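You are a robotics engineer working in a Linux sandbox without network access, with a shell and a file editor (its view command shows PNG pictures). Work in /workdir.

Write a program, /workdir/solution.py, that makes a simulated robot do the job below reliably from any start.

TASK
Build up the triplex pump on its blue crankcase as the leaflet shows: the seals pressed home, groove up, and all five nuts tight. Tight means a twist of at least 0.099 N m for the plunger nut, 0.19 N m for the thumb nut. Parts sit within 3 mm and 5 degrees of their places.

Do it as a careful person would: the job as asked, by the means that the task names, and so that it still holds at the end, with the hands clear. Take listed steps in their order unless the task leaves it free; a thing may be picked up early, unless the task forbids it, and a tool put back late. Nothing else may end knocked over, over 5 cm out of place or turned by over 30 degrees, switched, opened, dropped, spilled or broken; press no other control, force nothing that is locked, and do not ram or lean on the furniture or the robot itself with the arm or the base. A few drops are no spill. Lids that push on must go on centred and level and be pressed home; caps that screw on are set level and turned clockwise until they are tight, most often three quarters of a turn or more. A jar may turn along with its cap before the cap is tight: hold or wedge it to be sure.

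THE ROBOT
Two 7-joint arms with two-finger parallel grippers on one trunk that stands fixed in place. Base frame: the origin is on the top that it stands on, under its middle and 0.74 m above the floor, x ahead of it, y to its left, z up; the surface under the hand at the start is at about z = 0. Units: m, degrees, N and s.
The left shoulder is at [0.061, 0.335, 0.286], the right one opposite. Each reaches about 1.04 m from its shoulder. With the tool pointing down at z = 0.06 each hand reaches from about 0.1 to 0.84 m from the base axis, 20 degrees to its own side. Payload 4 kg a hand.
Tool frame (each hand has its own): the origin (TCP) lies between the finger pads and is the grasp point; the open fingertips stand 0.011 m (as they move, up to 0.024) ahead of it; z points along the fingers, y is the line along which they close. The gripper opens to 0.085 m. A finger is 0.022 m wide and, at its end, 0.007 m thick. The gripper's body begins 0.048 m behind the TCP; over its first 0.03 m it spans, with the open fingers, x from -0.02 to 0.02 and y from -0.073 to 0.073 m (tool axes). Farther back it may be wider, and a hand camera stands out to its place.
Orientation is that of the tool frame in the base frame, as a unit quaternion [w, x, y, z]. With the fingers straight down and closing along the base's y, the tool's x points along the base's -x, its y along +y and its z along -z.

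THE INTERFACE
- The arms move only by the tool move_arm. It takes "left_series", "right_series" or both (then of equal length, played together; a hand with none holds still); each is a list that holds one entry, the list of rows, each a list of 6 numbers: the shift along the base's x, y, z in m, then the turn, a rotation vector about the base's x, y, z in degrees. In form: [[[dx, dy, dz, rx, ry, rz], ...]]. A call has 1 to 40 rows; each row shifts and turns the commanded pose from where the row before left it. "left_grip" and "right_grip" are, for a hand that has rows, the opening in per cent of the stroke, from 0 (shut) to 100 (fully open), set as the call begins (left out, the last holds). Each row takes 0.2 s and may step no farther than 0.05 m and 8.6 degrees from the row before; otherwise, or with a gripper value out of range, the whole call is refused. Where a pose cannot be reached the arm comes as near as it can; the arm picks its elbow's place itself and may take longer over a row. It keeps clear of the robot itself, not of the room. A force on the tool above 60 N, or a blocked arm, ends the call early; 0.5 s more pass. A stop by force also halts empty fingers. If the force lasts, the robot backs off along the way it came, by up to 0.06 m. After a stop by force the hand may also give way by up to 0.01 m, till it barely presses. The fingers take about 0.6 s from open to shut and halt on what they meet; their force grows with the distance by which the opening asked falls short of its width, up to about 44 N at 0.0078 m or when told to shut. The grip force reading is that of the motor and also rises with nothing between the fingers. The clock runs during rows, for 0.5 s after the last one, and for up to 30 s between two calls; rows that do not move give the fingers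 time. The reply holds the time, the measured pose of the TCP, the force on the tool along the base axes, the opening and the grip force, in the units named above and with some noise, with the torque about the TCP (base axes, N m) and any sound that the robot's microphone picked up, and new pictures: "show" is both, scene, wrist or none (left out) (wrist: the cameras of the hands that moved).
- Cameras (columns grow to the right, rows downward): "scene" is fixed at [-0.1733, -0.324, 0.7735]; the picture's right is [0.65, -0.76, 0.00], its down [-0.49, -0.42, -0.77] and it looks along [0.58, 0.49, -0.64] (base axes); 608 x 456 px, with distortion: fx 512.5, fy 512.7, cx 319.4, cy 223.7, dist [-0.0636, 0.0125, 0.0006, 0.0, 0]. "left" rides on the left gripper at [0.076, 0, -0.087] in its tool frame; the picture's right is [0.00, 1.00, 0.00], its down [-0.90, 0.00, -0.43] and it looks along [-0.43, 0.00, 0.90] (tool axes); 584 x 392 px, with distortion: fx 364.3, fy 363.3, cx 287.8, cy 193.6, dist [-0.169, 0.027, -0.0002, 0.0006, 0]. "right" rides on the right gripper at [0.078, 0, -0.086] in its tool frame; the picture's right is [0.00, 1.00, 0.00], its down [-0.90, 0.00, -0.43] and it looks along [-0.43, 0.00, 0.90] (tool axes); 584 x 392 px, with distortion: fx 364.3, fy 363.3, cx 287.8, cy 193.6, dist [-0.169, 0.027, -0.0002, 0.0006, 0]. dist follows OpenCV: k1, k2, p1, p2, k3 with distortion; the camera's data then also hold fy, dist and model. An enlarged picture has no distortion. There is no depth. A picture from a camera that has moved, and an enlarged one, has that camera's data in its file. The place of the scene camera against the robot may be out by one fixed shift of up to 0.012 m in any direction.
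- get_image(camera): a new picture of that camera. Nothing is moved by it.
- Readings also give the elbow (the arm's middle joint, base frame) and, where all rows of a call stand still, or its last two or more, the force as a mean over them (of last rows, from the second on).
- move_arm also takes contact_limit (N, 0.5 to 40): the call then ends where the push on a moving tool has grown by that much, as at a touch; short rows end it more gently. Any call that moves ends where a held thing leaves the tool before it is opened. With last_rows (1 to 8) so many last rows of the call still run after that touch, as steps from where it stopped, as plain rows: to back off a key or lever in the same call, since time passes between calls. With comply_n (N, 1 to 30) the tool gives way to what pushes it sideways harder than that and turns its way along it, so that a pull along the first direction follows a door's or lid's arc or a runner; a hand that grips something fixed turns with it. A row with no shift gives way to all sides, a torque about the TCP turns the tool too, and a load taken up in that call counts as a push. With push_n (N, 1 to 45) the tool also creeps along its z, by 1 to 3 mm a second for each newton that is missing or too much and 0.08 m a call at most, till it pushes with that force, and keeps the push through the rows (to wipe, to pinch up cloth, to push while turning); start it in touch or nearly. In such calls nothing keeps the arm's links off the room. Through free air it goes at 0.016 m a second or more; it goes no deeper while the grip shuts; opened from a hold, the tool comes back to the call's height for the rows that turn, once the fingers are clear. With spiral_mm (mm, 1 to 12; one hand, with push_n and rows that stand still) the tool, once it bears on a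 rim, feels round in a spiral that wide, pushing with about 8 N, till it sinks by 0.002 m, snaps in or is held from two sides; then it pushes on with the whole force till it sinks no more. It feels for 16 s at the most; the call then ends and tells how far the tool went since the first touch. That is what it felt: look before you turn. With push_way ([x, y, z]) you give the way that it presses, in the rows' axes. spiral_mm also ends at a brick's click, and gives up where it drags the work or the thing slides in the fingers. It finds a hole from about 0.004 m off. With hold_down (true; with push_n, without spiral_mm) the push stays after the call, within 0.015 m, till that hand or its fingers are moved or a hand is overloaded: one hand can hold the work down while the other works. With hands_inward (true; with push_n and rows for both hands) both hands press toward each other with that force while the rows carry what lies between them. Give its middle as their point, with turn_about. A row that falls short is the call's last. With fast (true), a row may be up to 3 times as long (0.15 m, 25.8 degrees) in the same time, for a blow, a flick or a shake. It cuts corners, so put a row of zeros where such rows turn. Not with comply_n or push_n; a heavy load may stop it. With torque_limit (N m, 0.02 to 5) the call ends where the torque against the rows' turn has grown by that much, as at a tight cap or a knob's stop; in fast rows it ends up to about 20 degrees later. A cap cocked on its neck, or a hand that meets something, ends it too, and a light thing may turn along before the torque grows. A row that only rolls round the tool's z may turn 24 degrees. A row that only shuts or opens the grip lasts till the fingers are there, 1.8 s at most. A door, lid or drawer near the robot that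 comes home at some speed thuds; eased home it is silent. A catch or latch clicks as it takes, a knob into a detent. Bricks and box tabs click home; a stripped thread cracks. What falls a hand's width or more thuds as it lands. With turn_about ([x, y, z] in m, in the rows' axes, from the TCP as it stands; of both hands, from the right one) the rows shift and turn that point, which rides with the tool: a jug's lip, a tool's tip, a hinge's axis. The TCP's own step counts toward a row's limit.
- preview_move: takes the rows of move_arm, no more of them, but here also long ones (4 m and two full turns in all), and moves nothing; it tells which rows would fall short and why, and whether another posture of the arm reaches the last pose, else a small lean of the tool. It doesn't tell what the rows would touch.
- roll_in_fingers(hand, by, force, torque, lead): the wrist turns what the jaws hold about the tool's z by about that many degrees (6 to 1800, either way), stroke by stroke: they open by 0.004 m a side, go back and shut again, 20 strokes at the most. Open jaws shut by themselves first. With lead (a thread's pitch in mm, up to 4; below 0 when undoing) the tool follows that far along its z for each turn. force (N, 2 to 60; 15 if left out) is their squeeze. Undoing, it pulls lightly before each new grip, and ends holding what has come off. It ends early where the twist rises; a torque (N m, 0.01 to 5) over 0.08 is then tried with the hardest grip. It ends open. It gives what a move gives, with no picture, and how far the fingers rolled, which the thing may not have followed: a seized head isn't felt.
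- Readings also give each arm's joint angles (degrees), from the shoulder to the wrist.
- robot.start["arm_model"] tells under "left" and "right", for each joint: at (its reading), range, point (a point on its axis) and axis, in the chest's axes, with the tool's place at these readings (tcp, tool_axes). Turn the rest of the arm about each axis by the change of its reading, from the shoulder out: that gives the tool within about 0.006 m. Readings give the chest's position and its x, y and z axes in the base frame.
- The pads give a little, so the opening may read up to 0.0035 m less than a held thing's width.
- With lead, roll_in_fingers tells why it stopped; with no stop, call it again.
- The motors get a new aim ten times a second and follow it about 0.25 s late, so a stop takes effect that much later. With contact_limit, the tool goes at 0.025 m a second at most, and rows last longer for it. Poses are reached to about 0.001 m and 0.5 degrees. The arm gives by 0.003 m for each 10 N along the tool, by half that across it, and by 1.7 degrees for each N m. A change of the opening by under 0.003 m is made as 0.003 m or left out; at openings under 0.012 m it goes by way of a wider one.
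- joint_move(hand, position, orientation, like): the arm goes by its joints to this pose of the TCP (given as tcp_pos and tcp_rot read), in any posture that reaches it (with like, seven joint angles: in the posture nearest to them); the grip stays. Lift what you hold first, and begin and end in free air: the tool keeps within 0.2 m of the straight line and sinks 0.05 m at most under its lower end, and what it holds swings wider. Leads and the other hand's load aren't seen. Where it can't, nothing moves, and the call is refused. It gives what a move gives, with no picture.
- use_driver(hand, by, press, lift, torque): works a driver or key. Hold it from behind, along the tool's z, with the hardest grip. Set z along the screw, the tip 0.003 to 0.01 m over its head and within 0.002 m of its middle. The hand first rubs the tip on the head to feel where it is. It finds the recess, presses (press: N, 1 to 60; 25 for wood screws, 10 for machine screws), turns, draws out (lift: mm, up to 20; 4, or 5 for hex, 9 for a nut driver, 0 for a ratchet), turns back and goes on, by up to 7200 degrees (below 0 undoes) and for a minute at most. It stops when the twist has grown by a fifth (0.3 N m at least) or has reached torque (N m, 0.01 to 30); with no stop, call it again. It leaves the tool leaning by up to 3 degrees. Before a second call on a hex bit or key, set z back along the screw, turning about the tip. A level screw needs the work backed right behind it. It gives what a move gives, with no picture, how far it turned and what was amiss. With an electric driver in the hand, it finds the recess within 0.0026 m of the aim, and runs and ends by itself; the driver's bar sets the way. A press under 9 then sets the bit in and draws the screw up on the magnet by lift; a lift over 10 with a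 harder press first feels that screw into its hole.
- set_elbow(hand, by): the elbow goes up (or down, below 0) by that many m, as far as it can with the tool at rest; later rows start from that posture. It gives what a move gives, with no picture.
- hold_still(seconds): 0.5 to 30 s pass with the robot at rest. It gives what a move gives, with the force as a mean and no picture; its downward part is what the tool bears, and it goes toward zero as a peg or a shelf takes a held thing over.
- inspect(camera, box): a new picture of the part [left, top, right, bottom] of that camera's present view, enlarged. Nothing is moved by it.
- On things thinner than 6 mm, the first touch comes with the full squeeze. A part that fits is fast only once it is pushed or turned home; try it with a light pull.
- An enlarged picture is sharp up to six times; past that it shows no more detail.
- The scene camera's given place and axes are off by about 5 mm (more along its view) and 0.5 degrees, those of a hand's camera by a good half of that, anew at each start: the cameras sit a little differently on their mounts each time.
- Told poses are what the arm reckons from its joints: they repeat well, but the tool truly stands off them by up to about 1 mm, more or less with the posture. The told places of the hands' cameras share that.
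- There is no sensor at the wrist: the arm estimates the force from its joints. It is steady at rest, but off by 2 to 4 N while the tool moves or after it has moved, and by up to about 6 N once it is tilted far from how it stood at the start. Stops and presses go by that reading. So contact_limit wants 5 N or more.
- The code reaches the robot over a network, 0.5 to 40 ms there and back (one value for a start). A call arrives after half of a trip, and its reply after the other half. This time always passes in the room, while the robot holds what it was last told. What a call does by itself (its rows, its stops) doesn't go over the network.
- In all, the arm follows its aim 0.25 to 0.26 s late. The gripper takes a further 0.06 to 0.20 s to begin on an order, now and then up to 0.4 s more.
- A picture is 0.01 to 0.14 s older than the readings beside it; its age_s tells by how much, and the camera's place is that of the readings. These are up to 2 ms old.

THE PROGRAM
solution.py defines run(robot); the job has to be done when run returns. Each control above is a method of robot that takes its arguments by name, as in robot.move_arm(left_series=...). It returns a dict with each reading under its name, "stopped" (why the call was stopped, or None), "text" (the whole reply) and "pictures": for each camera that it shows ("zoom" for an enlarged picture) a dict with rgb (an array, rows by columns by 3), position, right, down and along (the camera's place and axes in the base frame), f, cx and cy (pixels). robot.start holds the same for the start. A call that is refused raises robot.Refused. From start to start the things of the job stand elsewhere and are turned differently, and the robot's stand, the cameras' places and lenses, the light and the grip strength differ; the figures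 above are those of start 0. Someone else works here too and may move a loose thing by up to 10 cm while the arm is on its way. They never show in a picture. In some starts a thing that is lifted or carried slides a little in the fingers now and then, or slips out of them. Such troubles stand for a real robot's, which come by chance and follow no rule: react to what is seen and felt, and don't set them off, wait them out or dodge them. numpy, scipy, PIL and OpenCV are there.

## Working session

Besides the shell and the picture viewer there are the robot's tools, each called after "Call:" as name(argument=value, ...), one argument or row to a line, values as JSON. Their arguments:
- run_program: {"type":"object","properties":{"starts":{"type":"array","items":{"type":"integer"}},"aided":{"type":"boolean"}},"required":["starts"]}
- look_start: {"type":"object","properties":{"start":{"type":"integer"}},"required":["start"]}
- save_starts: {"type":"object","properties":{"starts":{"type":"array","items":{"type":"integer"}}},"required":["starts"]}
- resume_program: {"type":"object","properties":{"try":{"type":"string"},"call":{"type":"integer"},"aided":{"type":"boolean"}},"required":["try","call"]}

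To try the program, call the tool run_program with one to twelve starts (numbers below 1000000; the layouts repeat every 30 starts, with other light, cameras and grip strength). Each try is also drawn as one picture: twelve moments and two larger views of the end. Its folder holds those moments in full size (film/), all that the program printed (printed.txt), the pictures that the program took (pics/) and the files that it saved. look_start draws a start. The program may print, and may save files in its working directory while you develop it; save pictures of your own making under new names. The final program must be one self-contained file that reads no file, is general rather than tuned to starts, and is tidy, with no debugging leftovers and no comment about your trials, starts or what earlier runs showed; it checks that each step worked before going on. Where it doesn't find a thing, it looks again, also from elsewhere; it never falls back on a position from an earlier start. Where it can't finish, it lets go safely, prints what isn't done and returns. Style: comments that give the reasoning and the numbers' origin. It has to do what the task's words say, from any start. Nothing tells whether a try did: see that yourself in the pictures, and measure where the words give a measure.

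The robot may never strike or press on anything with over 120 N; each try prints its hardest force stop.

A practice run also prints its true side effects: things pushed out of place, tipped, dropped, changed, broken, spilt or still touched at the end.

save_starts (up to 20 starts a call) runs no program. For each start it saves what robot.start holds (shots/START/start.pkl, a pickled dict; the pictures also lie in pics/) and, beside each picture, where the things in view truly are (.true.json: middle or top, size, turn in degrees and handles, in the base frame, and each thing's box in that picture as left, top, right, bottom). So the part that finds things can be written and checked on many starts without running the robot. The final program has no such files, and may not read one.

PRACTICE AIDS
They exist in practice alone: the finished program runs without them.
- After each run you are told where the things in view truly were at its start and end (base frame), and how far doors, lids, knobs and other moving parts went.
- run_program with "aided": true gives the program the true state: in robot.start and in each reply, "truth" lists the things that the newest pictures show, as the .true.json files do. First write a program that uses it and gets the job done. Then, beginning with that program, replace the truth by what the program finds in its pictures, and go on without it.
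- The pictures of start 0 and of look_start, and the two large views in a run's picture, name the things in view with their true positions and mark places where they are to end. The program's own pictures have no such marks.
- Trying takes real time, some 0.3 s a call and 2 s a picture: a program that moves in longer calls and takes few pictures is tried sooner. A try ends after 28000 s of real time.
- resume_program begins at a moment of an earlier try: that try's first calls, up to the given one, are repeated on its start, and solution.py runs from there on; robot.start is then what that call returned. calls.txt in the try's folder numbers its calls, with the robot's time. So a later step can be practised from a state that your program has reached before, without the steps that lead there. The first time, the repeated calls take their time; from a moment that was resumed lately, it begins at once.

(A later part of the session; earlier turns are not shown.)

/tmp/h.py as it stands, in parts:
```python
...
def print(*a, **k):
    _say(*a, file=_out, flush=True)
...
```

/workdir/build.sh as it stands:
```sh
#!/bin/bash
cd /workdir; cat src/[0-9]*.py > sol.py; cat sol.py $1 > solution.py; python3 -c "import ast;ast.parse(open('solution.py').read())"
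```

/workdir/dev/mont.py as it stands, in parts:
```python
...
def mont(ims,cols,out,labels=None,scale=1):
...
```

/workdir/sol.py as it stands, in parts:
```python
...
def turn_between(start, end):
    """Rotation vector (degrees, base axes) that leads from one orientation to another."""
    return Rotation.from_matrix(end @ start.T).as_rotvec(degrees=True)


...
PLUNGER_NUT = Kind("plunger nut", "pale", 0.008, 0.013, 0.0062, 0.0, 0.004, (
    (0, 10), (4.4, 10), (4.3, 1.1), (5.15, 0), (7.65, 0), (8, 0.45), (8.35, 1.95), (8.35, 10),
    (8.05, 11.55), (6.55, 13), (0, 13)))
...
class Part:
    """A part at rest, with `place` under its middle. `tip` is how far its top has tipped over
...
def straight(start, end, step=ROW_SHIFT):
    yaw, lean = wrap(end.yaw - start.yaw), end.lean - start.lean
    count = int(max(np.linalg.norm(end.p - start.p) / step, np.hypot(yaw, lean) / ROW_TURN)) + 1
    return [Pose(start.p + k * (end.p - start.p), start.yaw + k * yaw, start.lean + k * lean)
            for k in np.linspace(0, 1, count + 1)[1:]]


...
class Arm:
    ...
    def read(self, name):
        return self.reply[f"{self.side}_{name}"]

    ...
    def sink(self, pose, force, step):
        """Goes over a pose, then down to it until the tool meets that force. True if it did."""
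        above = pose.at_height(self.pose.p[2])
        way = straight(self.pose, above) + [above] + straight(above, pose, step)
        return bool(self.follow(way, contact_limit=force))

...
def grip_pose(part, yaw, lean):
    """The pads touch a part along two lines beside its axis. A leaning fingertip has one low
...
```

Call:
run_program(
  starts=[120,121,122,123,124,125,126,127,128,132,137,140],
)

```text
start 120: the program ran to its end; ended at 1641 s after 367 calls; force stops 0; side effects: none; picture: runs/025_start120/film.png
truly, at the start (base frame, m): ceramic plunger middle [0.279, 0.363, 0.02], turned 40.0 degrees; brass ring middle [0.251, -0.075, 0.005], turned 85.0 degrees; ceramic plunger middle [0.233, 0.307, 0.02], turned -107.0 degrees; brass ring middle [0.231, 0.149, 0.005], turned 119.0 degrees; ceramic plunger middle [0.386, 0.409, 0.02], turned -109.0 degrees; brass ring middle [0.479, 0.114, 0.005], turned 120.0 degrees; pump manifold middle [0.419, -0.087, 0.028], turned 81.0 degrees; plunger nut middle [0.368, 0.367, 0.007], turned 133.0 degrees; plunger seal middle [0.304, -0.054, 0.005], turned 49.0 degrees; plunger nut middle [0.299, 0.431, 0.007], turned 80.0 degrees; plunger seal middle [0.491, 0.198, 0.005], turned -47.0 degrees; plunger nut middle [0.479, 0.311, 0.007], turned -132.0 degrees; plunger seal middle [0.343, -0.185, 0.005], turned -57.0 degrees; thumb nut middle [0.472, 0.45, 0.007], turned -107.0 degrees; leaflet middle [0.629, 0.17, 0.133], turned -90.0 degrees; push pin middle [0.347, -0.235, 0.016], turned -90.0 degrees
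truly, at the end (base frame, m): brass ring middle [0.36, 0.17, 0.053], turned -5.0 degrees; brass ring middle [0.361, 0.21, 0.053], turned 90.0 degrees; brass ring middle [0.361, 0.13, 0.053], turned 70.0 degrees; pump manifold middle [0.36, 0.17, 0.086], turned 90.0 degrees; thumb nut middle [0.36, 0.092, 0.116], turned 122.0 degrees; thumb nut middle [0.36, 0.248, 0.116], turned -49.0 degrees; leaflet middle [0.629, 0.17, 0.133], turned -90.0 degrees
The pump is built.

start 121: the program ran to its end; ended at 1678 s after 381 calls; force stops 0; side effects: none; picture: runs/025_start121/film.png
truly, at the start (base frame, m): ceramic plunger middle [0.434, 0.381, 0.02], turned -117.0 degrees; brass ring middle [0.182, 0.397, 0.005], turned -101.0 degrees; ceramic plunger middle [0.283, 0.336, 0.02], turned 23.0 degrees; brass ring middle [0.254, 0.231, 0.005], turned -124.0 degrees; ceramic plunger middle [0.194, 0.24, 0.02], turned -52.0 degrees; brass ring middle [0.224, -0.098, 0.005], turned 126.0 degrees; pump manifold middle [0.412, 0.039, 0.028], turned -87.0 degrees; plunger nut middle [0.389, 0.636, 0.007], turned -75.0 degrees; plunger seal middle [0.479, 0.146, 0.005], turned -93.0 degrees; plunger nut middle [0.479, 0.429, 0.007], turned -104.0 degrees; plunger seal middle [0.133, 0.071, 0.005], turned 179.0 degrees; plunger nut middle [0.28, 0.556, 0.007], turned -12.0 degrees; plunger seal middle [0.476, -0.036, 0.005], turned -159.0 degrees; thumb nut middle [0.352, 0.583, 0.007], turned -96.0 degrees; thumb nut middle [0.462, 0.257, 0.007], turned -70.0 degrees; push pin middle [0.347, -0.135, 0.016], turned -90.0 degrees
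truly, at the end (base frame, m): brass ring middle [0.36, 0.269, 0.053], turned 136.0 degrees; brass ring middle [0.361, 0.309, 0.053], turned -164.0 degrees; brass ring middle [0.361, 0.229, 0.053], turned 106.0 degrees; pump manifold middle [0.36, 0.27, 0.086], turned -90.0 degrees; thumb nut middle [0.36, 0.192, 0.116], turned 113.0 degrees; thumb nut middle [0.36, 0.348, 0.116], turned -179.0 degrees; leaflet middle [0.616, 0.287, 0.133], turned -87.0 degrees
Setback: the plunger is not where it was seen.
The pump is built.

start 122: the program ran to its end; ended at 1738 s after 410 calls; force stops 0; side effects: none; picture: runs/025_start122/film.png
truly, at the start (base frame, m): ceramic plunger middle [0.202, 0.291, 0.02], turned 4.0 degrees; brass ring middle [0.147, 0.388, 0.005], turned 155.0 degrees; ceramic plunger middle [0.188, 0.457, 0.02], turned -116.0 degrees; brass ring middle [0.391, -0.035, 0.005], turned -47.0 degrees; ceramic plunger middle [0.283, 0.429, 0.02], turned -1.0 degrees; pump manifold middle [0.33, 0.046, 0.028], turned -177.0 degrees; plunger nut middle [0.416, 0.325, 0.007], turned -96.0 degrees; plunger seal middle [0.393, 0.438, 0.005], turned 106.0 degrees; plunger nut middle [0.209, 0.369, 0.007], turned 57.0 degrees; plunger seal middle [0.207, 0.067, 0.005], turned 67.0 degrees; plunger nut middle [0.406, 0.622, 0.007], turned 161.0 degrees; thumb nut middle [0.07, 0.418, 0.007], turned 1.0 degrees; thumb nut middle [0.271, 0.52, 0.007], turned -94.0 degrees; push pin middle [0.297, -0.135, 0.016], turned -90.0 degrees; trigger spring middle [0.337, -0.175, 0.025], turned -90.0 degrees; push pin middle [0.297, -0.175, 0.016], turned -90.0 degrees
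truly, at the end (base frame, m): brass ring middle [0.311, 0.31, 0.053], turned -5.0 degrees; brass ring middle [0.31, 0.23, 0.053], turned -16.0 degrees; brass ring middle [0.31, 0.269, 0.053], turned 168.0 degrees; pump manifold middle [0.31, 0.27, 0.086], turned 90.0 degrees; thumb nut middle [0.31, 0.348, 0.116], turned 141.0 degrees; thumb nut middle [0.31, 0.192, 0.116], turned 113.0 degrees; leaflet middle [0.576, 0.284, 0.133], turned -90.0 degrees
The pump is built.

start 123: the program ran to its end; ended at 1674 s after 381 calls; force stops 0; side effects: none; picture: runs/025_start123/film.png
truly, at the start (base frame, m): ceramic plunger middle [0.252, 0.379, 0.02], turned 130.0 degrees; brass ring middle [0.515, -0.043, 0.005], turned 34.0 degrees; ceramic plunger middle [0.432, 0.257, 0.02], turned 31.0 degrees; brass ring middle [0.322, 0.017, 0.005], turned 119.0 degrees; ceramic plunger middle [0.466, 0.455, 0.02], turned 15.0 degrees; brass ring middle [0.227, -0.063, 0.005], turned 98.0 degrees; pump manifold middle [0.44, -0.02, 0.028], turned -90.0 degrees; plunger nut middle [0.254, 0.27, 0.007], turned -13.0 degrees; plunger seal middle [0.25, 0.079, 0.005], turned 144.0 degrees; plunger nut middle [0.16, 0.36, 0.007], turned -37.0 degrees; plunger seal middle [0.225, 0.191, 0.005], turned -178.0 degrees; plunger nut middle [0.4, 0.441, 0.007], turned -97.0 degrees; plunger seal middle [0.476, 0.221, 0.005], turned -172.0 degrees; thumb nut middle [0.437, 0.391, 0.007], turned -89.0 degrees; thumb nut middle [0.13, 0.408, 0.007], turned -76.0 degrees; push pin middle [0.347, -0.185, 0.016], turned -90.0 degrees
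truly, at the end (base frame, m): brass ring middle [0.36, 0.26, 0.053], turned -56.0 degrees; brass ring middle [0.36, 0.22, 0.053], turned 78.0 degrees; brass ring middle [0.361, 0.18, 0.053], turned 77.0 degrees; pump manifold middle [0.36, 0.22, 0.086], turned -90.0 degrees; thumb nut middle [0.36, 0.142, 0.116], turned 131.0 degrees; thumb nut middle [0.36, 0.298, 0.116], turned 148.0 degrees; leaflet middle [0.629, 0.22, 0.133], turned -90.0 degrees
Setback: the part slipped from the fingers.
The pump is built.

start 124: the program ran to its end; ended at 2135 s after 396 calls; force stops 0; side effects: none; picture: runs/025_start124/film.png
truly, at the start (base frame, m): ceramic plunger middle [0.171, -0.36, 0.02], turned -25.0 degrees; brass ring middle [0.598, -0.273, 0.005], turned -108.0 degrees; ceramic plunger middle [0.269, -0.155, 0.02], turned 111.0 degrees; brass ring middle [0.477, -0.517, 0.005], turned -90.0 degrees; ceramic plunger middle [0.299, 0.056, 0.02], turned -75.0 degrees; brass ring middle [0.215, -0.319, 0.005], turned 0.0 degrees; pump manifold middle [0.676, -0.395, 0.028], turned -49.0 degrees; plunger nut middle [0.35, -0.464, 0.007], turned -121.0 degrees; plunger seal middle [0.293, -0.353, 0.005], turned 113.0 degrees; plunger nut middle [0.294, -0.08, 0.007], turned 130.0 degrees; plunger seal middle [0.426, -0.459, 0.005], turned -59.0 degrees; plunger nut middle [0.35, -0.363, 0.007], turned 173.0 degrees; plunger seal middle [0.448, -0.133, 0.005], turned -32.0 degrees; thumb nut middle [0.195, 0.071, 0.007], turned -156.0 degrees; leaflet middle [0.607, -0.072, 0.133], turned -45.0 degrees; safety catch middle [0.665, -0.605, 0.01], turned -45.0 degrees
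truly, at the end (base frame, m): brass ring middle [0.417, -0.262, 0.053], turned -132.0 degrees; brass ring middle [0.446, -0.289, 0.053], turned -117.0 degrees; brass ring middle [0.389, -0.234, 0.053], turned -26.0 degrees; pump manifold middle [0.417, -0.262, 0.086], turned -45.0 degrees; plunger nut middle [0.446, -0.29, 0.094], turned -163.0 degrees; plunger seal middle [0.446, -0.29, 0.062], turned -89.0 degrees; plunger nut middle [0.389, -0.233, 0.094], turned 103.0 degrees; plunger seal middle [0.417, -0.262, 0.062], turned -91.0 degrees; thumb nut middle [0.362, -0.206, 0.116], turned -156.0 degrees; thumb nut middle [0.472, -0.317, 0.116], turned 71.0 degrees; leaflet middle [0.607, -0.072, 0.133], turned -45.0 degrees
The pump is built.

start 125: the program ran to its end; ended at 2082 s after 423 calls; force stops 0; side effects: none; picture: runs/025_start125/film.png
truly, at the start (base frame, m): ceramic plunger middle [0.587, 0.425, 0.02], turned 148.0 degrees; brass ring middle [0.251, 0.086, 0.005], turned -126.0 degrees; ceramic plunger middle [0.159, 0.406, 0.02], turned 125.0 degrees; brass ring middle [0.279, -0.085, 0.005], turned 4.0 degrees; ceramic plunger middle [0.413, 0.359, 0.02], turned 136.0 degrees; brass ring middle [0.362, -0.028, 0.005], turned -64.0 degrees; pump manifold middle [0.473, -0.023, 0.028], turned 90.0 degrees; plunger nut middle [0.485, 0.283, 0.007], turned 103.0 degrees; plunger seal middle [0.227, -0.005, 0.005], turned -102.0 degrees; plunger nut middle [0.247, 0.316, 0.007], turned -166.0 degrees; plunger seal middle [0.478, 0.114, 0.005], turned -130.0 degrees; plunger nut middle [0.209, 0.152, 0.007], turned -149.0 degrees; plunger seal middle [0.199, -0.121, 0.005], turned -123.0 degrees; thumb nut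 middle [0.263, 0.413, 0.007], turned -14.0 degrees; thumb nut middle [0.169, 0.264, 0.007], turned -9.0 degrees; push pin middle [0.347, -0.235, 0.016], turned -90.0 degrees
truly, at the end (base frame, m): brass ring middle [0.361, 0.21, 0.053], turned 173.0 degrees; brass ring middle [0.361, 0.129, 0.053], turned -26.0 degrees; brass ring middle [0.36, 0.169, 0.053], turned -105.0 degrees; pump manifold middle [0.36, 0.17, 0.086], turned 90.0 degrees; thumb nut middle [0.36, 0.092, 0.116], turned -142.0 degrees; thumb nut middle [0.36, 0.248, 0.116], turned -56.0 degrees; leaflet middle [0.632, 0.174, 0.133], turned -90.0 degrees
Setback: the fingers did not close on the plunger nut.
The pump is built.

start 126: the program ran to its end; ended at 714 s after 180 calls; force stops 0; side effects: none; picture: runs/025_start126/film.png
truly, at the start (base frame, m): ceramic plunger middle [0.457, 0.22, 0.02], turned 1.0 degrees; brass ring middle [0.227, 0.054, 0.005], turned 129.0 degrees; ceramic plunger middle [0.499, 0.245, 0.02], turned -170.0 degrees; brass ring middle [0.289, -0.097, 0.005], turned 163.0 degrees; ceramic plunger middle [0.305, 0.531, 0.02], turned -20.0 degrees; brass ring middle [0.359, -0.071, 0.005], turned 45.0 degrees; pump manifold middle [0.542, -0.085, 0.028], turned 0.0 degrees; plunger nut middle [0.481, 0.009, 0.007], turned -69.0 degrees; plunger seal middle [0.467, 0.341, 0.005], turned 124.0 degrees; plunger nut middle [0.141, 0.267, 0.007], turned -24.0 degrees; plunger seal middle [0.182, 0.182, 0.005], turned -41.0 degrees; plunger nut middle [0.159, 0.449, 0.007], turned 66.0 degrees; plunger seal middle [0.391, -0.174, 0.005], turned 172.0 degrees; thumb nut middle [0.296, 0.447, 0.007], turned -94.0 degrees; thumb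 nut middle [0.397, 0.365, 0.007], turned 135.0 degrees; push pin middle [0.347, -0.235, 0.016], turned -90.0 degrees
truly, at the end (base frame, m): ceramic plunger middle [0.36, 0.17, 0.068], turned -100.0 degrees; brass ring middle [0.227, 0.054, 0.005], turned 129.0 degrees; ceramic plunger middle [0.36, 0.21, 0.068], turned -110.0 degrees; brass ring middle [0.289, -0.097, 0.005], turned 163.0 degrees; ceramic plunger middle [0.36, 0.13, 0.068], turned -151.0 degrees; brass ring middle [0.359, -0.071, 0.005], turned 45.0 degrees; pump manifold middle [0.542, -0.085, 0.028], turned 0.0 degrees; plunger nut middle [0.36, 0.13, 0.094], turned -124.0 degrees; plunger seal middle [0.467, 0.341, 0.005], turned 124.0 degrees; plunger nut middle [0.096, 0.273, 0.007], turned -24.0 degrees; plunger seal middle [0.182, 0.182, 0.005], turned -41.0 degrees; plunger nut middle [0.36, 0.17, 0.094], turned -83.0 degrees; thumb nut middle [0.296, 0.447, 0.007], turned -94.0 degrees; thumb nut middle [0.397, 0.365, 0.007], turned 135.0 degrees
Setback: the fingers did not close on the plunger nut.
Setback: the fingers did not close on the plunger nut.
Setback: no plunger nut is found where it can be gripped.
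Setback: no plunger nut is found where it can be gripped.
Setback: no plunger nut is found where it can be gripped.
Setback: no plunger nut is found where it can be gripped.
Setback: no plunger nut is found where it can be gripped.
Setback: no plunger nut is found where it can be gripped.
Setback: no plunger nut is found where it can be gripped.
Setback: no plunger nut is found where it can be gripped.
Setback: no plunger nut is found where it can be gripped.
Setback: no plunger nut is found where it can be gripped.
Stopped: no plunger nut is found where it can be gripped. Not fitted: plunger nut, brass ring, brass ring, brass ring, seal, seal, seal, manifold, thumb nut, thumb nut.

start 127: the program ran to its end; ended at 1598 s after 343 calls; force stops 0; side effects: none; picture: runs/025_start127/film.png
truly, at the start (base frame, m): ceramic plunger middle [0.242, 0.337, 0.02], turned -73.0 degrees; brass ring middle [0.261, -0.027, 0.005], turned 118.0 degrees; ceramic plunger middle [0.479, 0.309, 0.02], turned 175.0 degrees; ceramic plunger middle [0.234, 0.56, 0.02], turned -45.0 degrees; brass ring middle [0.196, 0.043, 0.005], turned 4.0 degrees; pump manifold middle [0.42, -0.111, 0.028], turned -107.0 degrees; plunger nut middle [0.322, 0.332, 0.007], turned -106.0 degrees; plunger seal middle [0.504, -0.026, 0.005], turned 93.0 degrees; plunger nut middle [0.498, 0.238, 0.007], turned 18.0 degrees; plunger seal middle [0.257, 0.187, 0.005], turned -14.0 degrees; plunger nut middle [0.49, 0.368, 0.007], turned 59.0 degrees; plunger seal middle [0.337, -0.113, 0.005], turned -160.0 degrees; thumb nut middle [0.429, 0.026, 0.007], turned 134.0 degrees; thumb nut middle [0.436, 0.479, 0.007], turned 36.0 degrees; push pin middle [0.347, -0.235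, 0.016], turned -90.0 degrees; trigger spring middle [0.387, -0.275, 0.025], turned -90.0 degrees
truly, at the end (base frame, m): brass ring middle [0.36, 0.169, 0.053], turned 87.0 degrees; brass ring middle [0.361, 0.21, 0.053], turned 32.0 degrees; brass ring middle [0.36, 0.129, 0.053], turned -25.0 degrees; pump manifold middle [0.36, 0.17, 0.086], turned -90.0 degrees; thumb nut middle [0.36, 0.248, 0.116], turned 56.0 degrees; thumb nut middle [0.36, 0.092, 0.116], turned -96.0 degrees; leaflet middle [0.629, 0.17, 0.133], turned -90.0 degrees
The pump is built.

start 128: the program ran to its end; ended at 1671 s after 346 calls; force stops 0; side effects: none; picture: runs/025_start128/film.png
truly, at the start (base frame, m): ceramic plunger middle [0.566, -0.35, 0.02], turned 115.0 degrees; brass ring middle [0.722, -0.368, 0.005], turned 17.0 degrees; ceramic plunger middle [0.306, -0.026, 0.02], turned 39.0 degrees; ceramic plunger middle [0.311, -0.233, 0.02], turned 116.0 degrees; brass ring middle [0.384, -0.37, 0.005], turned -165.0 degrees; pump manifold middle [0.524, -0.139, 0.028], turned -60.0 degrees; plunger nut middle [0.248, -0.221, 0.007], turned 13.0 degrees; plunger seal middle [0.698, -0.415, 0.005], turned -135.0 degrees; plunger nut middle [0.398, -0.006, 0.007], turned -118.0 degrees; plunger seal middle [0.609, -0.459, 0.005], turned 14.0 degrees; plunger nut middle [0.375, 0.126, 0.007], turned -137.0 degrees; plunger seal middle [0.495, -0.346, 0.005], turned -46.0 degrees; thumb nut middle [0.225, -0.088, 0.007], turned -154.0 degrees; thumb nut middle [0.356, -0.277, 0.007], turned 48.0 degrees; leaflet middle [0.607, -0.001, 0.133], turned -45.0 degrees; safety catch middle [0.664, -0.535, 0.01], turned -45.0 degrees
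truly, at the end (base frame, m): ceramic plunger middle [0.445, -0.219, 0.068], turned 67.0 degrees; brass ring middle [0.418, -0.191, 0.053], turned -89.0 degrees; brass ring middle [0.389, -0.162, 0.053], turned -153.0 degrees; ceramic plunger middle [0.389, -0.163, 0.068], turned 51.0 degrees; brass ring middle [0.446, -0.219, 0.053], turned 159.0 degrees; pump manifold middle [0.417, -0.191, 0.086], turned -45.0 degrees; plunger seal middle [0.417, -0.191, 0.062], turned -120.0 degrees; plunger nut middle [0.445, -0.219, 0.094], turned 178.0 degrees; plunger seal middle [0.445, -0.219, 0.062], turned -22.0 degrees; plunger nut middle [0.417, -0.191, 0.094], turned 14.0 degrees; plunger seal middle [0.389, -0.163, 0.062], turned -101.0 degrees; thumb nut middle [0.472, -0.246, 0.116], turned 80.0 degrees; thumb nut middle [0.362, -0.136, 0.116], turned 103.0 degrees; leaflet middle [0.607, -0.001, 0.133], turned -45.0 degrees
Setback: the fingers did not close on the seal.
The pump is built.

start 132: the program ran to its end; ended at 1550 s after 311 calls; force stops 0; side effects: none; picture: runs/025_start132/film.png
truly, at the start (base frame, m): ceramic plunger middle [0.153, 0.017, 0.02], turned -61.0 degrees; brass ring middle [0.6, -0.227, 0.005], turned 137.0 degrees; ceramic plunger middle [0.425, -0.338, 0.02], turned -139.0 degrees; brass ring middle [0.442, -0.055, 0.005], turned 64.0 degrees; ceramic plunger middle [0.233, -0.132, 0.02], turned 31.0 degrees; brass ring middle [0.448, -0.527, 0.005], turned 118.0 degrees; pump manifold middle [0.628, -0.346, 0.028], turned -44.0 degrees; plunger nut middle [0.334, -0.296, 0.007], turned -26.0 degrees; plunger seal middle [0.552, -0.422, 0.005], turned 32.0 degrees; plunger nut middle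 [0.491, -0.084, 0.007], turned -112.0 degrees; plunger seal middle [0.463, -0.624, 0.005], turned -150.0 degrees; plunger nut middle [0.304, -0.031, 0.007], turned 112.0 degrees; plunger seal middle [0.357, -0.371, 0.005], turned -140.0 degrees; thumb nut middle [0.33, 0.06, 0.007], turned 0.0 degrees; thumb nut middle [0.38, -0.037, 0.007], turned -159.0 degrees; leaflet middle [0.611, -0.008, 0.133], turned -46.0 degrees
truly, at the end (base frame, m): brass ring middle [0.389, -0.163, 0.053], turned 30.0 degrees; ceramic plunger middle [0.418, -0.191, 0.068], turned 147.0 degrees; brass ring middle [0.418, -0.191, 0.053], turned -1.0 degrees; brass ring middle [0.446, -0.219, 0.053], turned 103.0 degrees; pump manifold middle [0.417, -0.19, 0.086], turned -45.0 degrees; plunger nut middle [0.446, -0.219, 0.094], turned -96.0 degrees; plunger seal middle [0.389, -0.163, 0.062], turned -13.0 degrees; plunger nut middle [0.389, -0.163, 0.094], turned -163.0 degrees; plunger seal middle [0.446, -0.219, 0.062], turned -177.0 degrees; thumb nut middle [0.362, -0.136, 0.116], turned -135.0 degrees; thumb nut middle [0.472, -0.246, 0.116], turned 56.0 degrees; leaflet middle [0.611, -0.008, 0.133], turned -46.0 degrees
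The pump is built.

start 137: the program ran to its end; ended at 2036 s after 378 calls; force stops 0; side effects: none; picture: runs/025_start137/film.png
truly, at the start (base frame, m): ceramic plunger middle [0.217, -0.321, 0.02], turned -77.0 degrees; brass ring middle [0.532, -0.385, 0.005], turned -157.0 degrees; ceramic plunger middle [0.364, -0.271, 0.02], turned -141.0 degrees; brass ring middle [0.576, -0.166, 0.005], turned -10.0 degrees; ceramic plunger middle [0.189, -0.193, 0.02], turned -132.0 degrees; brass ring middle [0.494, -0.515, 0.005], turned 32.0 degrees; pump manifold middle [0.667, -0.3, 0.028], turned -46.0 degrees; plunger nut middle [0.138, -0.08, 0.007], turned 161.0 degrees; plunger seal middle [0.485, -0.112, 0.005], turned -108.0 degrees; plunger seal middle [0.408, -0.562, 0.005], turned 120.0 degrees; plunger nut middle [0.424, -0.04, 0.007], turned 120.0 degrees; plunger seal middle [0.417, -0.353, 0.005], turned -155.0 degrees; thumb nut middle [0.297, -0.214, 0.007], turned 142.0 degrees; thumb nut middle [0.251, -0.272, 0.007], turned -103.0 degrees; leaflet middle [0.607, -0.001, 0.133], turned -45.0 degrees
truly, at the end (base frame, m): brass ring middle [0.446, -0.218, 0.053], turned 168.0 degrees; brass ring middle [0.39, -0.162, 0.053], turned 58.0 degrees; brass ring middle [0.418, -0.19, 0.053], turned 7.0 degrees; pump manifold middle [0.418, -0.191, 0.086], turned -45.0 degrees; plunger seal middle [0.417, -0.191, 0.062], turned 168.0 degrees; plunger nut middle [0.417, -0.191, 0.094], turned 40.0 degrees; plunger seal middle [0.446, -0.219, 0.062], turned 140.0 degrees; thumb nut middle [0.472, -0.246, 0.116], turned -172.0 degrees; thumb nut middle [0.362, -0.136, 0.116], turned -169.0 degrees; leaflet middle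 [0.607, -0.001, 0.133], turned -45.0 degrees
The pump is built.

start 140: the program ran to its end; ended at 1987 s after 364 calls; force stops 0; side effects: none; picture: runs/025_start140/film.png
truly, at the start (base frame, m): ceramic plunger middle [0.255, -0.044, 0.02], turned 40.0 degrees; brass ring middle [0.613, -0.619, 0.005], turned -45.0 degrees; ceramic plunger middle [0.315, -0.012, 0.02], turned -133.0 degrees; brass ring middle [0.364, -0.53, 0.005], turned -136.0 degrees; ceramic plunger middle [0.386, -0.314, 0.02], turned -131.0 degrees; brass ring middle [0.759, -0.371, 0.005], turned -117.0 degrees; pump manifold middle [0.643, -0.304, 0.028], turned 108.0 degrees; plunger nut middle [0.236, -0.079, 0.007], turned 70.0 degrees; plunger seal middle [0.752, -0.443, 0.005], turned -78.0 degrees; plunger nut middle [0.222, -0.151, 0.007], turned -108.0 degrees; plunger seal middle [0.597, -0.424, 0.005], turned -43.0 degrees; plunger nut middle [0.42, -0.345, 0.007], turned -69.0 degrees; plunger seal middle [0.377, -0.45, 0.005], turned 72.0 degrees; thumb nut middle [0.371, -0.145, 0.007], turned -7.0 degrees; thumb nut middle [0.242, -0.254, 0.007], turned -72.0 degrees; leaflet middle [0.681, -0.083, 0.133], turned -44.0 degrees
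truly, at the end (base frame, m): brass ring middle [0.489, -0.261, 0.053], turned -151.0 degrees; brass ring middle [0.46, -0.233, 0.053], turned 118.0 degrees; pump manifold middle [0.488, -0.261, 0.086], turned 135.0 degrees; plunger seal middle [0.46, -0.233, 0.062], turned -71.0 degrees; plunger seal middle [0.516, -0.29, 0.062], turned -149.0 degrees; plunger nut middle [0.488, -0.262, 0.094], turned -11.0 degrees; thumb nut middle [0.543, -0.317, 0.116], turned 159.0 degrees; thumb nut middle [0.433, -0.206, 0.116], turned -175.0 degrees; leaflet middle [0.681, -0.083, 0.133], turned -44.0 degrees
The pump is built.
```

View /workdir/runs/025_start126/film.png

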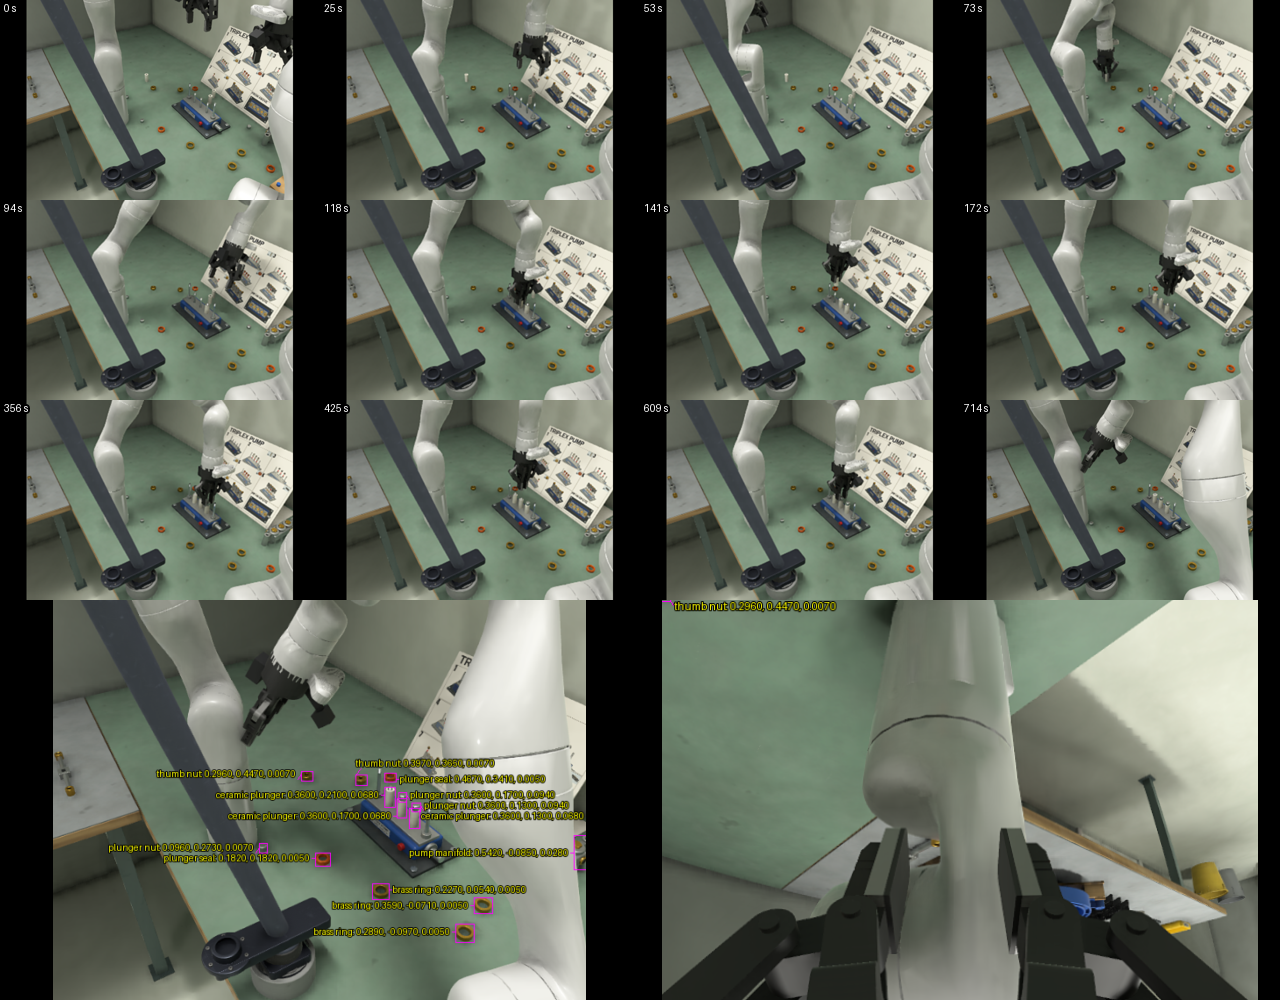

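```bash
cd /workdir; sed -n '95,180p' runs/025_start126/calls.txt | tr '\n' ';' | sed 's/ s / /g'; ls runs/025_start126/pics | grep png | tail -42 | tr '\n' ' '; cat dev/mont.py
```

```text
95 381.3 roll_in_fingers;96 382.2 move_arm;97 387.4 move_arm;98 387.4 get_image;99 387.5 inspect;100 392.6 move_arm;101 392.6 get_image;102 392.8 inspect;103 397.6 move_arm;104 399.1 move_arm;105 400.2 move_arm;106 403.1 move_arm;107 404.2 move_arm;108 408.0 move_arm;109 409.0 move_arm;110 410.1 move_arm;111 412.9 move_arm;112 412.9 get_image;113 413.1 inspect;114 417.9 move_arm;115 418.9 move_arm;116 420.0 move_arm;117 425.4 move_arm;118 425.4 get_image;119 425.5 inspect;120 430.4 move_arm;121 431.5 move_arm;122 432.3 move_arm;123 490.8 roll_in_fingers;124 491.6 move_arm;125 549.9 roll_in_fingers;126 550.6 move_arm;127 608.9 roll_in_fingers;128 609.6 move_arm;129 621.1 roll_in_fingers;130 621.9 move_arm;131 633.2 roll_in_fingers;132 634.2 move_arm;133 638.8 move_arm;134 638.8 get_image;135 638.9 inspect;136 642.5 move_arm;137 642.5 get_image;138 642.7 inspect;139 647.2 move_arm;140 648.2 move_arm;141 649.3 move_arm;142 650.7 move_arm;143 653.4 move_arm;144 653.5 get_image;145 656.5 move_arm;146 658.1 joint_move;147 658.8 move_arm;148 659.6 move_arm;149 663.2 joint_move;150 666.7 joint_move;151 669.7 move_arm;152 669.7 get_image;153 672.5 move_arm;154 672.6 get_image;155 678.4 move_arm;156 678.5 get_image;157 678.6 inspect;158 680.2 move_arm;159 681.3 move_arm;160 682.5 move_arm;161 684.4 move_arm;162 686.6 move_arm;163 687.3 move_arm;164 689.7 move_arm;165 690.4 move_arm;166 692.7 move_arm;167 693.4 move_arm;168 695.7 move_arm;169 696.4 move_arm;170 698.9 move_arm;171 699.6 move_arm;172 701.9 move_arm;173 702.6 move_arm;174 704.8 move_arm;175 705.5 move_arm;176 707.9 move_arm;177 708.6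 move_arm;178 711.1 move_arm;179 711.8 move_arm;180 714.0 move_arm;031_left.png 033_left.png 036_left.png 039_left.png 040_zoom.png 047_left.png 048_zoom.png 055_left.png 056_zoom.png 058_left.png 059_zoom.png 066_left.png 067_zoom.png 074_left.png 075_zoom.png 077_left.png 078_zoom.png 085_left.png 086_zoom.png 092_left.png 093_zoom.png 096_left.png 097_zoom.png 103_left.png 104_zoom.png 123_left.png 124_zoom.png 126_left.png 127_zoom.png 138_left.png 139_zoom.png 145_left.png 146_zoom.png 164_left.png 165_zoom.png 168_left.png 169_zoom.png 175_left.png 183_right.png 185_right.png 188_right.png 189_zoom.png import pickle,numpy as np,sys
from PIL import Image,ImageDraw
def mont(ims,cols,out,labels=None,scale=1):
    ims=[Image.fromarray(i) if isinstance(i,np.ndarray) else i for i in ims]
    if scale!=1: ims=[i.resize((int(i.width*scale),int(i.height*scale)),Image.LANCZOS) for i in ims]
    w=max(i.width for i in ims);h=max(i.height for i in ims)
    rows=(len(ims)+cols-1)//cols
    M=Image.new('RGB',(w*cols,h*rows))
    for k,i in enumerate(ims):
        M.paste(i,((k%cols)*w,(k//cols)*h))
        if labels: ImageDraw.Draw(M).text(((k%cols)*w+3,(k//cols)*h+3),str(labels[k]),fill=(255,255,0))
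    M.save(out)
if __name__=='__main__':
    for a in (0,6,12):
        ims=[pickle.load(open(f'shots/{s}/start.pkl','rb'))['pictures']['scene']['rgb'] for s in range(a,a+6)]
        mont(ims,3,f'view/sc{a}.png',list(range(a,a+6)))
```

```bash
cd /workdir && python3 -c "
import sys;sys.path.insert(0,'dev')
from mont import *
fs='168_left 169_zoom 175_left 183_right 185_right 188_right 189_zoom'.split()
mont([Image.open(f'runs/025_start126/pics/{f}.png').convert('RGB') for f in fs],3,'view/a.png',fs,0.75)
import json
for f in fs: print(f,json.load(open(f'runs/025_start126/pics/{f}.json'))['position'])"
```

```text
168_left [0.2555, 0.2023, 0.1248]
169_zoom [0.2555, 0.2023, 0.125]
175_left [0.3407, 0.0694, 0.3835]
183_right [0.338, 0.1653, 0.3335]
185_right [0.3481, 0.1524, 0.3327]
188_right [0.1814, 0.1737, 0.123]
189_zoom [0.1813, 0.1738, 0.1232]
```

View /workdir/view/a.png

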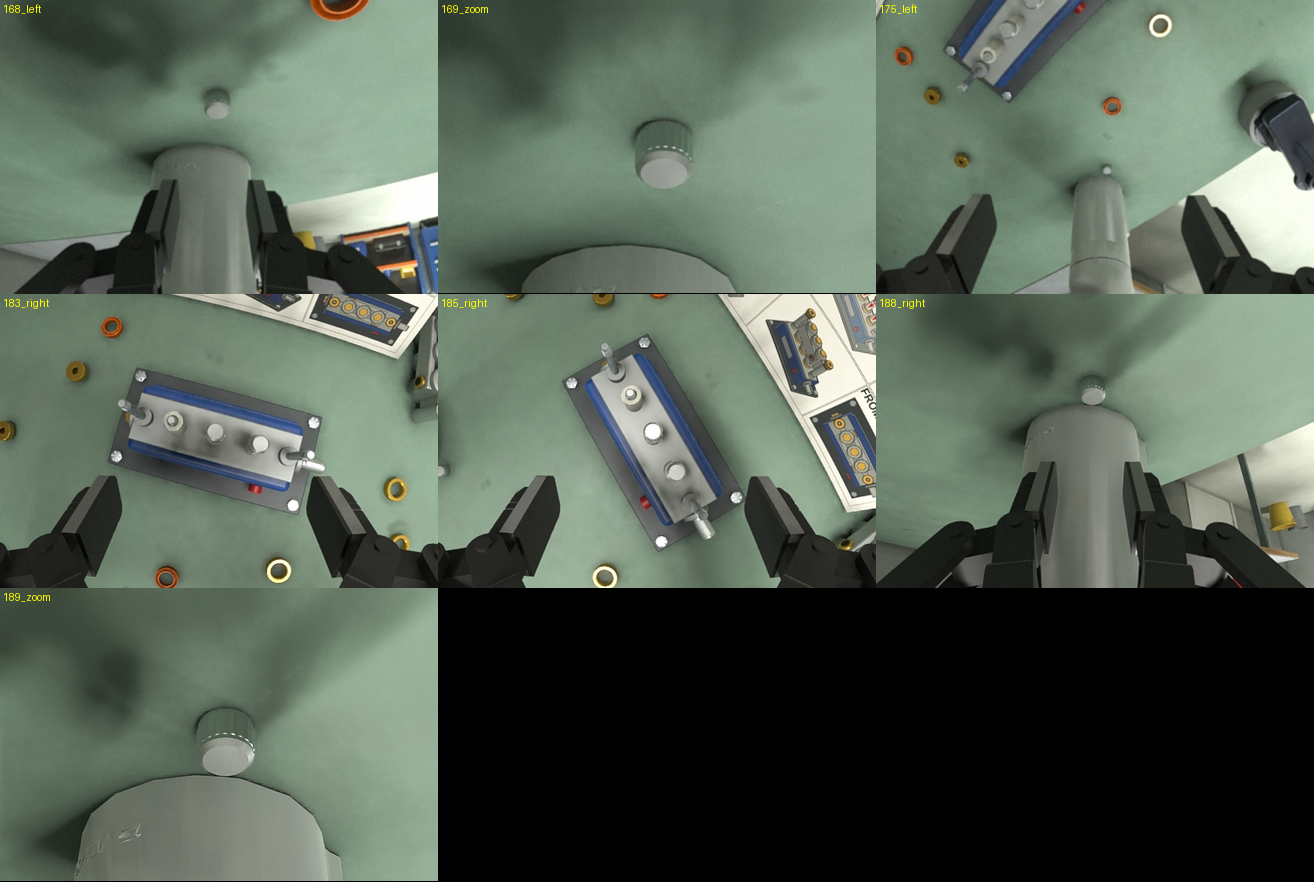

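```bash
cd /workdir && cat > dev/exp5.py <<'E'

def run(robot):
    arm = Arm(robot, "right"); print(arm.p, arm.pose.yaw, arm.pose.lean, arm.read("joint angles"))
    part = Part(PLUNGER_NUT, [0.096, 0.273, 0])
    pose = grip_pose(part, arm.pose.yaw, arm.pose.lean); print('goal', pose.p)
    def prev(goal, step=0.005):
        p, R, rows = arm.p, arm.R, []
        for q in straight(arm.pose, goal, step):
            rows.append([float(v) for v in (*(q.p - p), *turn_between(R, q.R))]); p, R = q.p, q.R
        return robot.preview_move(right_series=[rows[:40]])
    o = prev(pose); print({k: v for k, v in o.items() if k not in ('pictures',)})
    print(arm.sink(pose, 10, 0.005)); print(arm.reply['text'])
E
./build.sh dev/exp5.py
```

```text
(no output)
```

Call:
resume_program(
  try="025_start126",
  call=155,
)

```text
start 126: the program ran to its end; ended at 682 s after 2 calls; force stops 0; side effects: none; picture: runs/026_start126/film.png
truly, at the start (base frame, m): ceramic plunger middle [0.457, 0.22, 0.02], turned 1.0 degrees; brass ring middle [0.227, 0.054, 0.005], turned 129.0 degrees; ceramic plunger middle [0.499, 0.245, 0.02], turned -170.0 degrees; brass ring middle [0.289, -0.097, 0.005], turned 163.0 degrees; ceramic plunger middle [0.305, 0.531, 0.02], turned -20.0 degrees; brass ring middle [0.359, -0.071, 0.005], turned 45.0 degrees; pump manifold middle [0.542, -0.085, 0.028], turned 0.0 degrees; plunger nut middle [0.481, 0.009, 0.007], turned -69.0 degrees; plunger seal middle [0.467, 0.341, 0.005], turned 124.0 degrees; plunger nut middle [0.141, 0.267, 0.007], turned -24.0 degrees; plunger seal middle [0.182, 0.182, 0.005], turned -41.0 degrees; plunger nut middle [0.159, 0.449, 0.007], turned 66.0 degrees; plunger seal middle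 [0.391, -0.174, 0.005], turned 172.0 degrees; thumb nut middle [0.296, 0.447, 0.007], turned -94.0 degrees; thumb nut middle [0.397, 0.365, 0.007], turned 135.0 degrees; push pin middle [0.347, -0.235, 0.016], turned -90.0 degrees
truly, at the end (base frame, m): ceramic plunger middle [0.36, 0.17, 0.068], turned -100.0 degrees; brass ring middle [0.227, 0.054, 0.005], turned 129.0 degrees; ceramic plunger middle [0.36, 0.21, 0.068], turned -110.0 degrees; brass ring middle [0.289, -0.097, 0.005], turned 163.0 degrees; ceramic plunger middle [0.36, 0.13, 0.068], turned -151.0 degrees; brass ring middle [0.359, -0.071, 0.005], turned 45.0 degrees; pump manifold middle [0.542, -0.085, 0.028], turned 0.0 degrees; plunger nut middle [0.36, 0.13, 0.094], turned -124.0 degrees; plunger seal middle [0.467, 0.341, 0.005], turned 124.0 degrees; plunger nut middle [0.096, 0.273, 0.007], turned -24.0 degrees; plunger seal middle [0.182, 0.182, 0.005], turned -41.0 degrees; plunger nut middle [0.36, 0.17, 0.094], turned -83.0 degrees; plunger seal middle [0.391, -0.174, 0.005], turned 172.0 degrees; thumb nut middle [0.296, 0.447, 0.007], turned -94.0 degrees; thumb nut middle [0.397, 0.365, 0.007], turned 135.0 degrees
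[0.1108 0.2577 0.0907] -230.08746127782288 32.21993995020735 [67.4, 43.2, -5.8, 97.2, -48.7, 31.7, -80.7]
goal [0.10108767 0.26691792 0.02837646]
{'stopped': None, 'text': 'every row is in reach', 'every row is in reach': ''}
False
t: 682.2
left_tcp_pos: [0.4419, 0.1551, 0.9855]
left_tcp_rot: [0.168, 0.595, -0.128, 0.775]
left_contact_force: [5.6, -4.5, 3.6]
left_ft_torque: [0.29, 0.45, 0.35]
left_width: 0.0851
left_finger_force: 0.0
left_joint angles: [23.6, -15.1, -0.4, 62.3, -0.8, 27.8, 0.3]
left_elbow: [-0.0381, 0.379, 0.692]
right_tcp_pos: [0.103, 0.2654, 0.0285]
right_tcp_rot: [-0.116, 0.871, -0.406, -0.252]
right_contact_force: [0.0, -1.0, -2.0]
right_ft_torque: [0.37, 0.11, 0.0]
right_width: 0.032
right_finger_force: 0.0
right_joint angles: [65.4, 51.0, -10.8, 96.9, -52.6, 24.0, -73.9]
right_elbow: [0.2011, -0.036, 0.5509]
right joints allow a turn about the tool's z of: [50.0, -30.0]
chest position: [-0.0, -0.0001, 0.2857]
chest axes: [[1.0, 0.0, 0.0], [0.0, 1.0, 0.0], [0.0, 0.0, 1.0]]
```

```bash
cd /workdir && ls -la runs/025_start126 | head -20; cat runs/025_start126/printed.txt | head -4; python3 - <<'E'
import json
for f in ('188_right','189_zoom'): print(json.load(open(f'runs/025_start126/pics/{f}.json')))
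E
ls runs/025_start126/pics | tail -6; ./build.sh dev/harness.py
```

```text
total 1356
drwxr-xr-x  4 agent agent    4096 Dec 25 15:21 .
drwxr-xr-x 99 agent agent    4096 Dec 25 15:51 ..
-rw-r--r--  1 agent agent    3718 Jan  1  1970 calls.txt
drwxr-xr-x  2 agent agent    4096 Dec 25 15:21 film
-rw-r--r--  1 agent agent 1270362 Jan  1  1970 film.png
drwxr-xr-x  2 agent agent    4096 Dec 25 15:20 pics
-rw-r--r--  1 agent agent     859 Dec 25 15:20 printed.txt
-rw-r--r--  1 agent agent   87299 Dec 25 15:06 solution.py
Setback: the fingers did not close on the plunger nut.
Setback: the fingers did not close on the plunger nut.
Setback: no plunger nut is found where it can be gripped.
Setback: no plunger nut is found where it can be gripped.
{'position': [0.1814, 0.1737, 0.123], 'right': [-0.7676, -0.641, 0.0023], 'down': [-0.3411, 0.4115, 0.8451], 'along': [-0.5426, 0.648, -0.5346], 'f': 364.3, 'cx': 287.8, 'cy': 193.6, 'fy': 363.3, 'dist': [-0.169, 0.027, -0.0002, 0.0006, 0], 'model': 'radial', 'age_s': 0.043}
{'position': [0.1813, 0.1738, 0.1232], 'right': [-0.7676, -0.6411, 0.0021], 'down': [-0.3414, 0.4114, 0.845], 'along': [-0.5425, 0.6479, -0.5347], 'f': 799.1, 'cx': 299.0, 'cy': 352.1, 'age_s': 0.046}
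185_right.json
185_right.png
188_right.json
188_right.png
189_zoom.json
189_zoom.png
```

Call:
run_program(
  starts=[126],
  aided=true,
)

```text
start 126: the program ran to its end; ended at 1651 s after 366 calls; force stops 0; side effects: none; picture: runs/027_start126/film.png
truly, at the start (base frame, m): ceramic plunger middle [0.457, 0.22, 0.02], turned 1.0 degrees; brass ring middle [0.227, 0.054, 0.005], turned 129.0 degrees; ceramic plunger middle [0.499, 0.245, 0.02], turned -170.0 degrees; brass ring middle [0.289, -0.097, 0.005], turned 163.0 degrees; ceramic plunger middle [0.305, 0.531, 0.02], turned -20.0 degrees; brass ring middle [0.359, -0.071, 0.005], turned 45.0 degrees; pump manifold middle [0.542, -0.085, 0.028], turned 0.0 degrees; plunger nut middle [0.481, 0.009, 0.007], turned -69.0 degrees; plunger seal middle [0.467, 0.341, 0.005], turned 124.0 degrees; plunger nut middle [0.141, 0.267, 0.007], turned -24.0 degrees; plunger seal middle [0.182, 0.182, 0.005], turned -41.0 degrees; plunger nut middle [0.159, 0.449, 0.007], turned 66.0 degrees; plunger seal middle [0.391, -0.174, 0.005], turned 172.0 degrees; thumb nut middle [0.296, 0.447, 0.007], turned -94.0 degrees; thumb nut middle [0.397, 0.365, 0.007], turned 135.0 degrees; push pin middle [0.347, -0.235, 0.016], turned -90.0 degrees
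truly, at the end (base frame, m): brass ring middle [0.36, 0.13, 0.053], turned 99.0 degrees; brass ring middle [0.36, 0.17, 0.053], turned 133.0 degrees; brass ring middle [0.36, 0.209, 0.053], turned 5.0 degrees; pump manifold middle [0.36, 0.17, 0.086], turned 90.0 degrees; thumb nut middle [0.36, 0.248, 0.116], turned 124.0 degrees; thumb nut middle [0.36, 0.092, 0.116], turned 1.0 degrees; leaflet middle [0.629, 0.17, 0.133], turned -90.0 degrees
```

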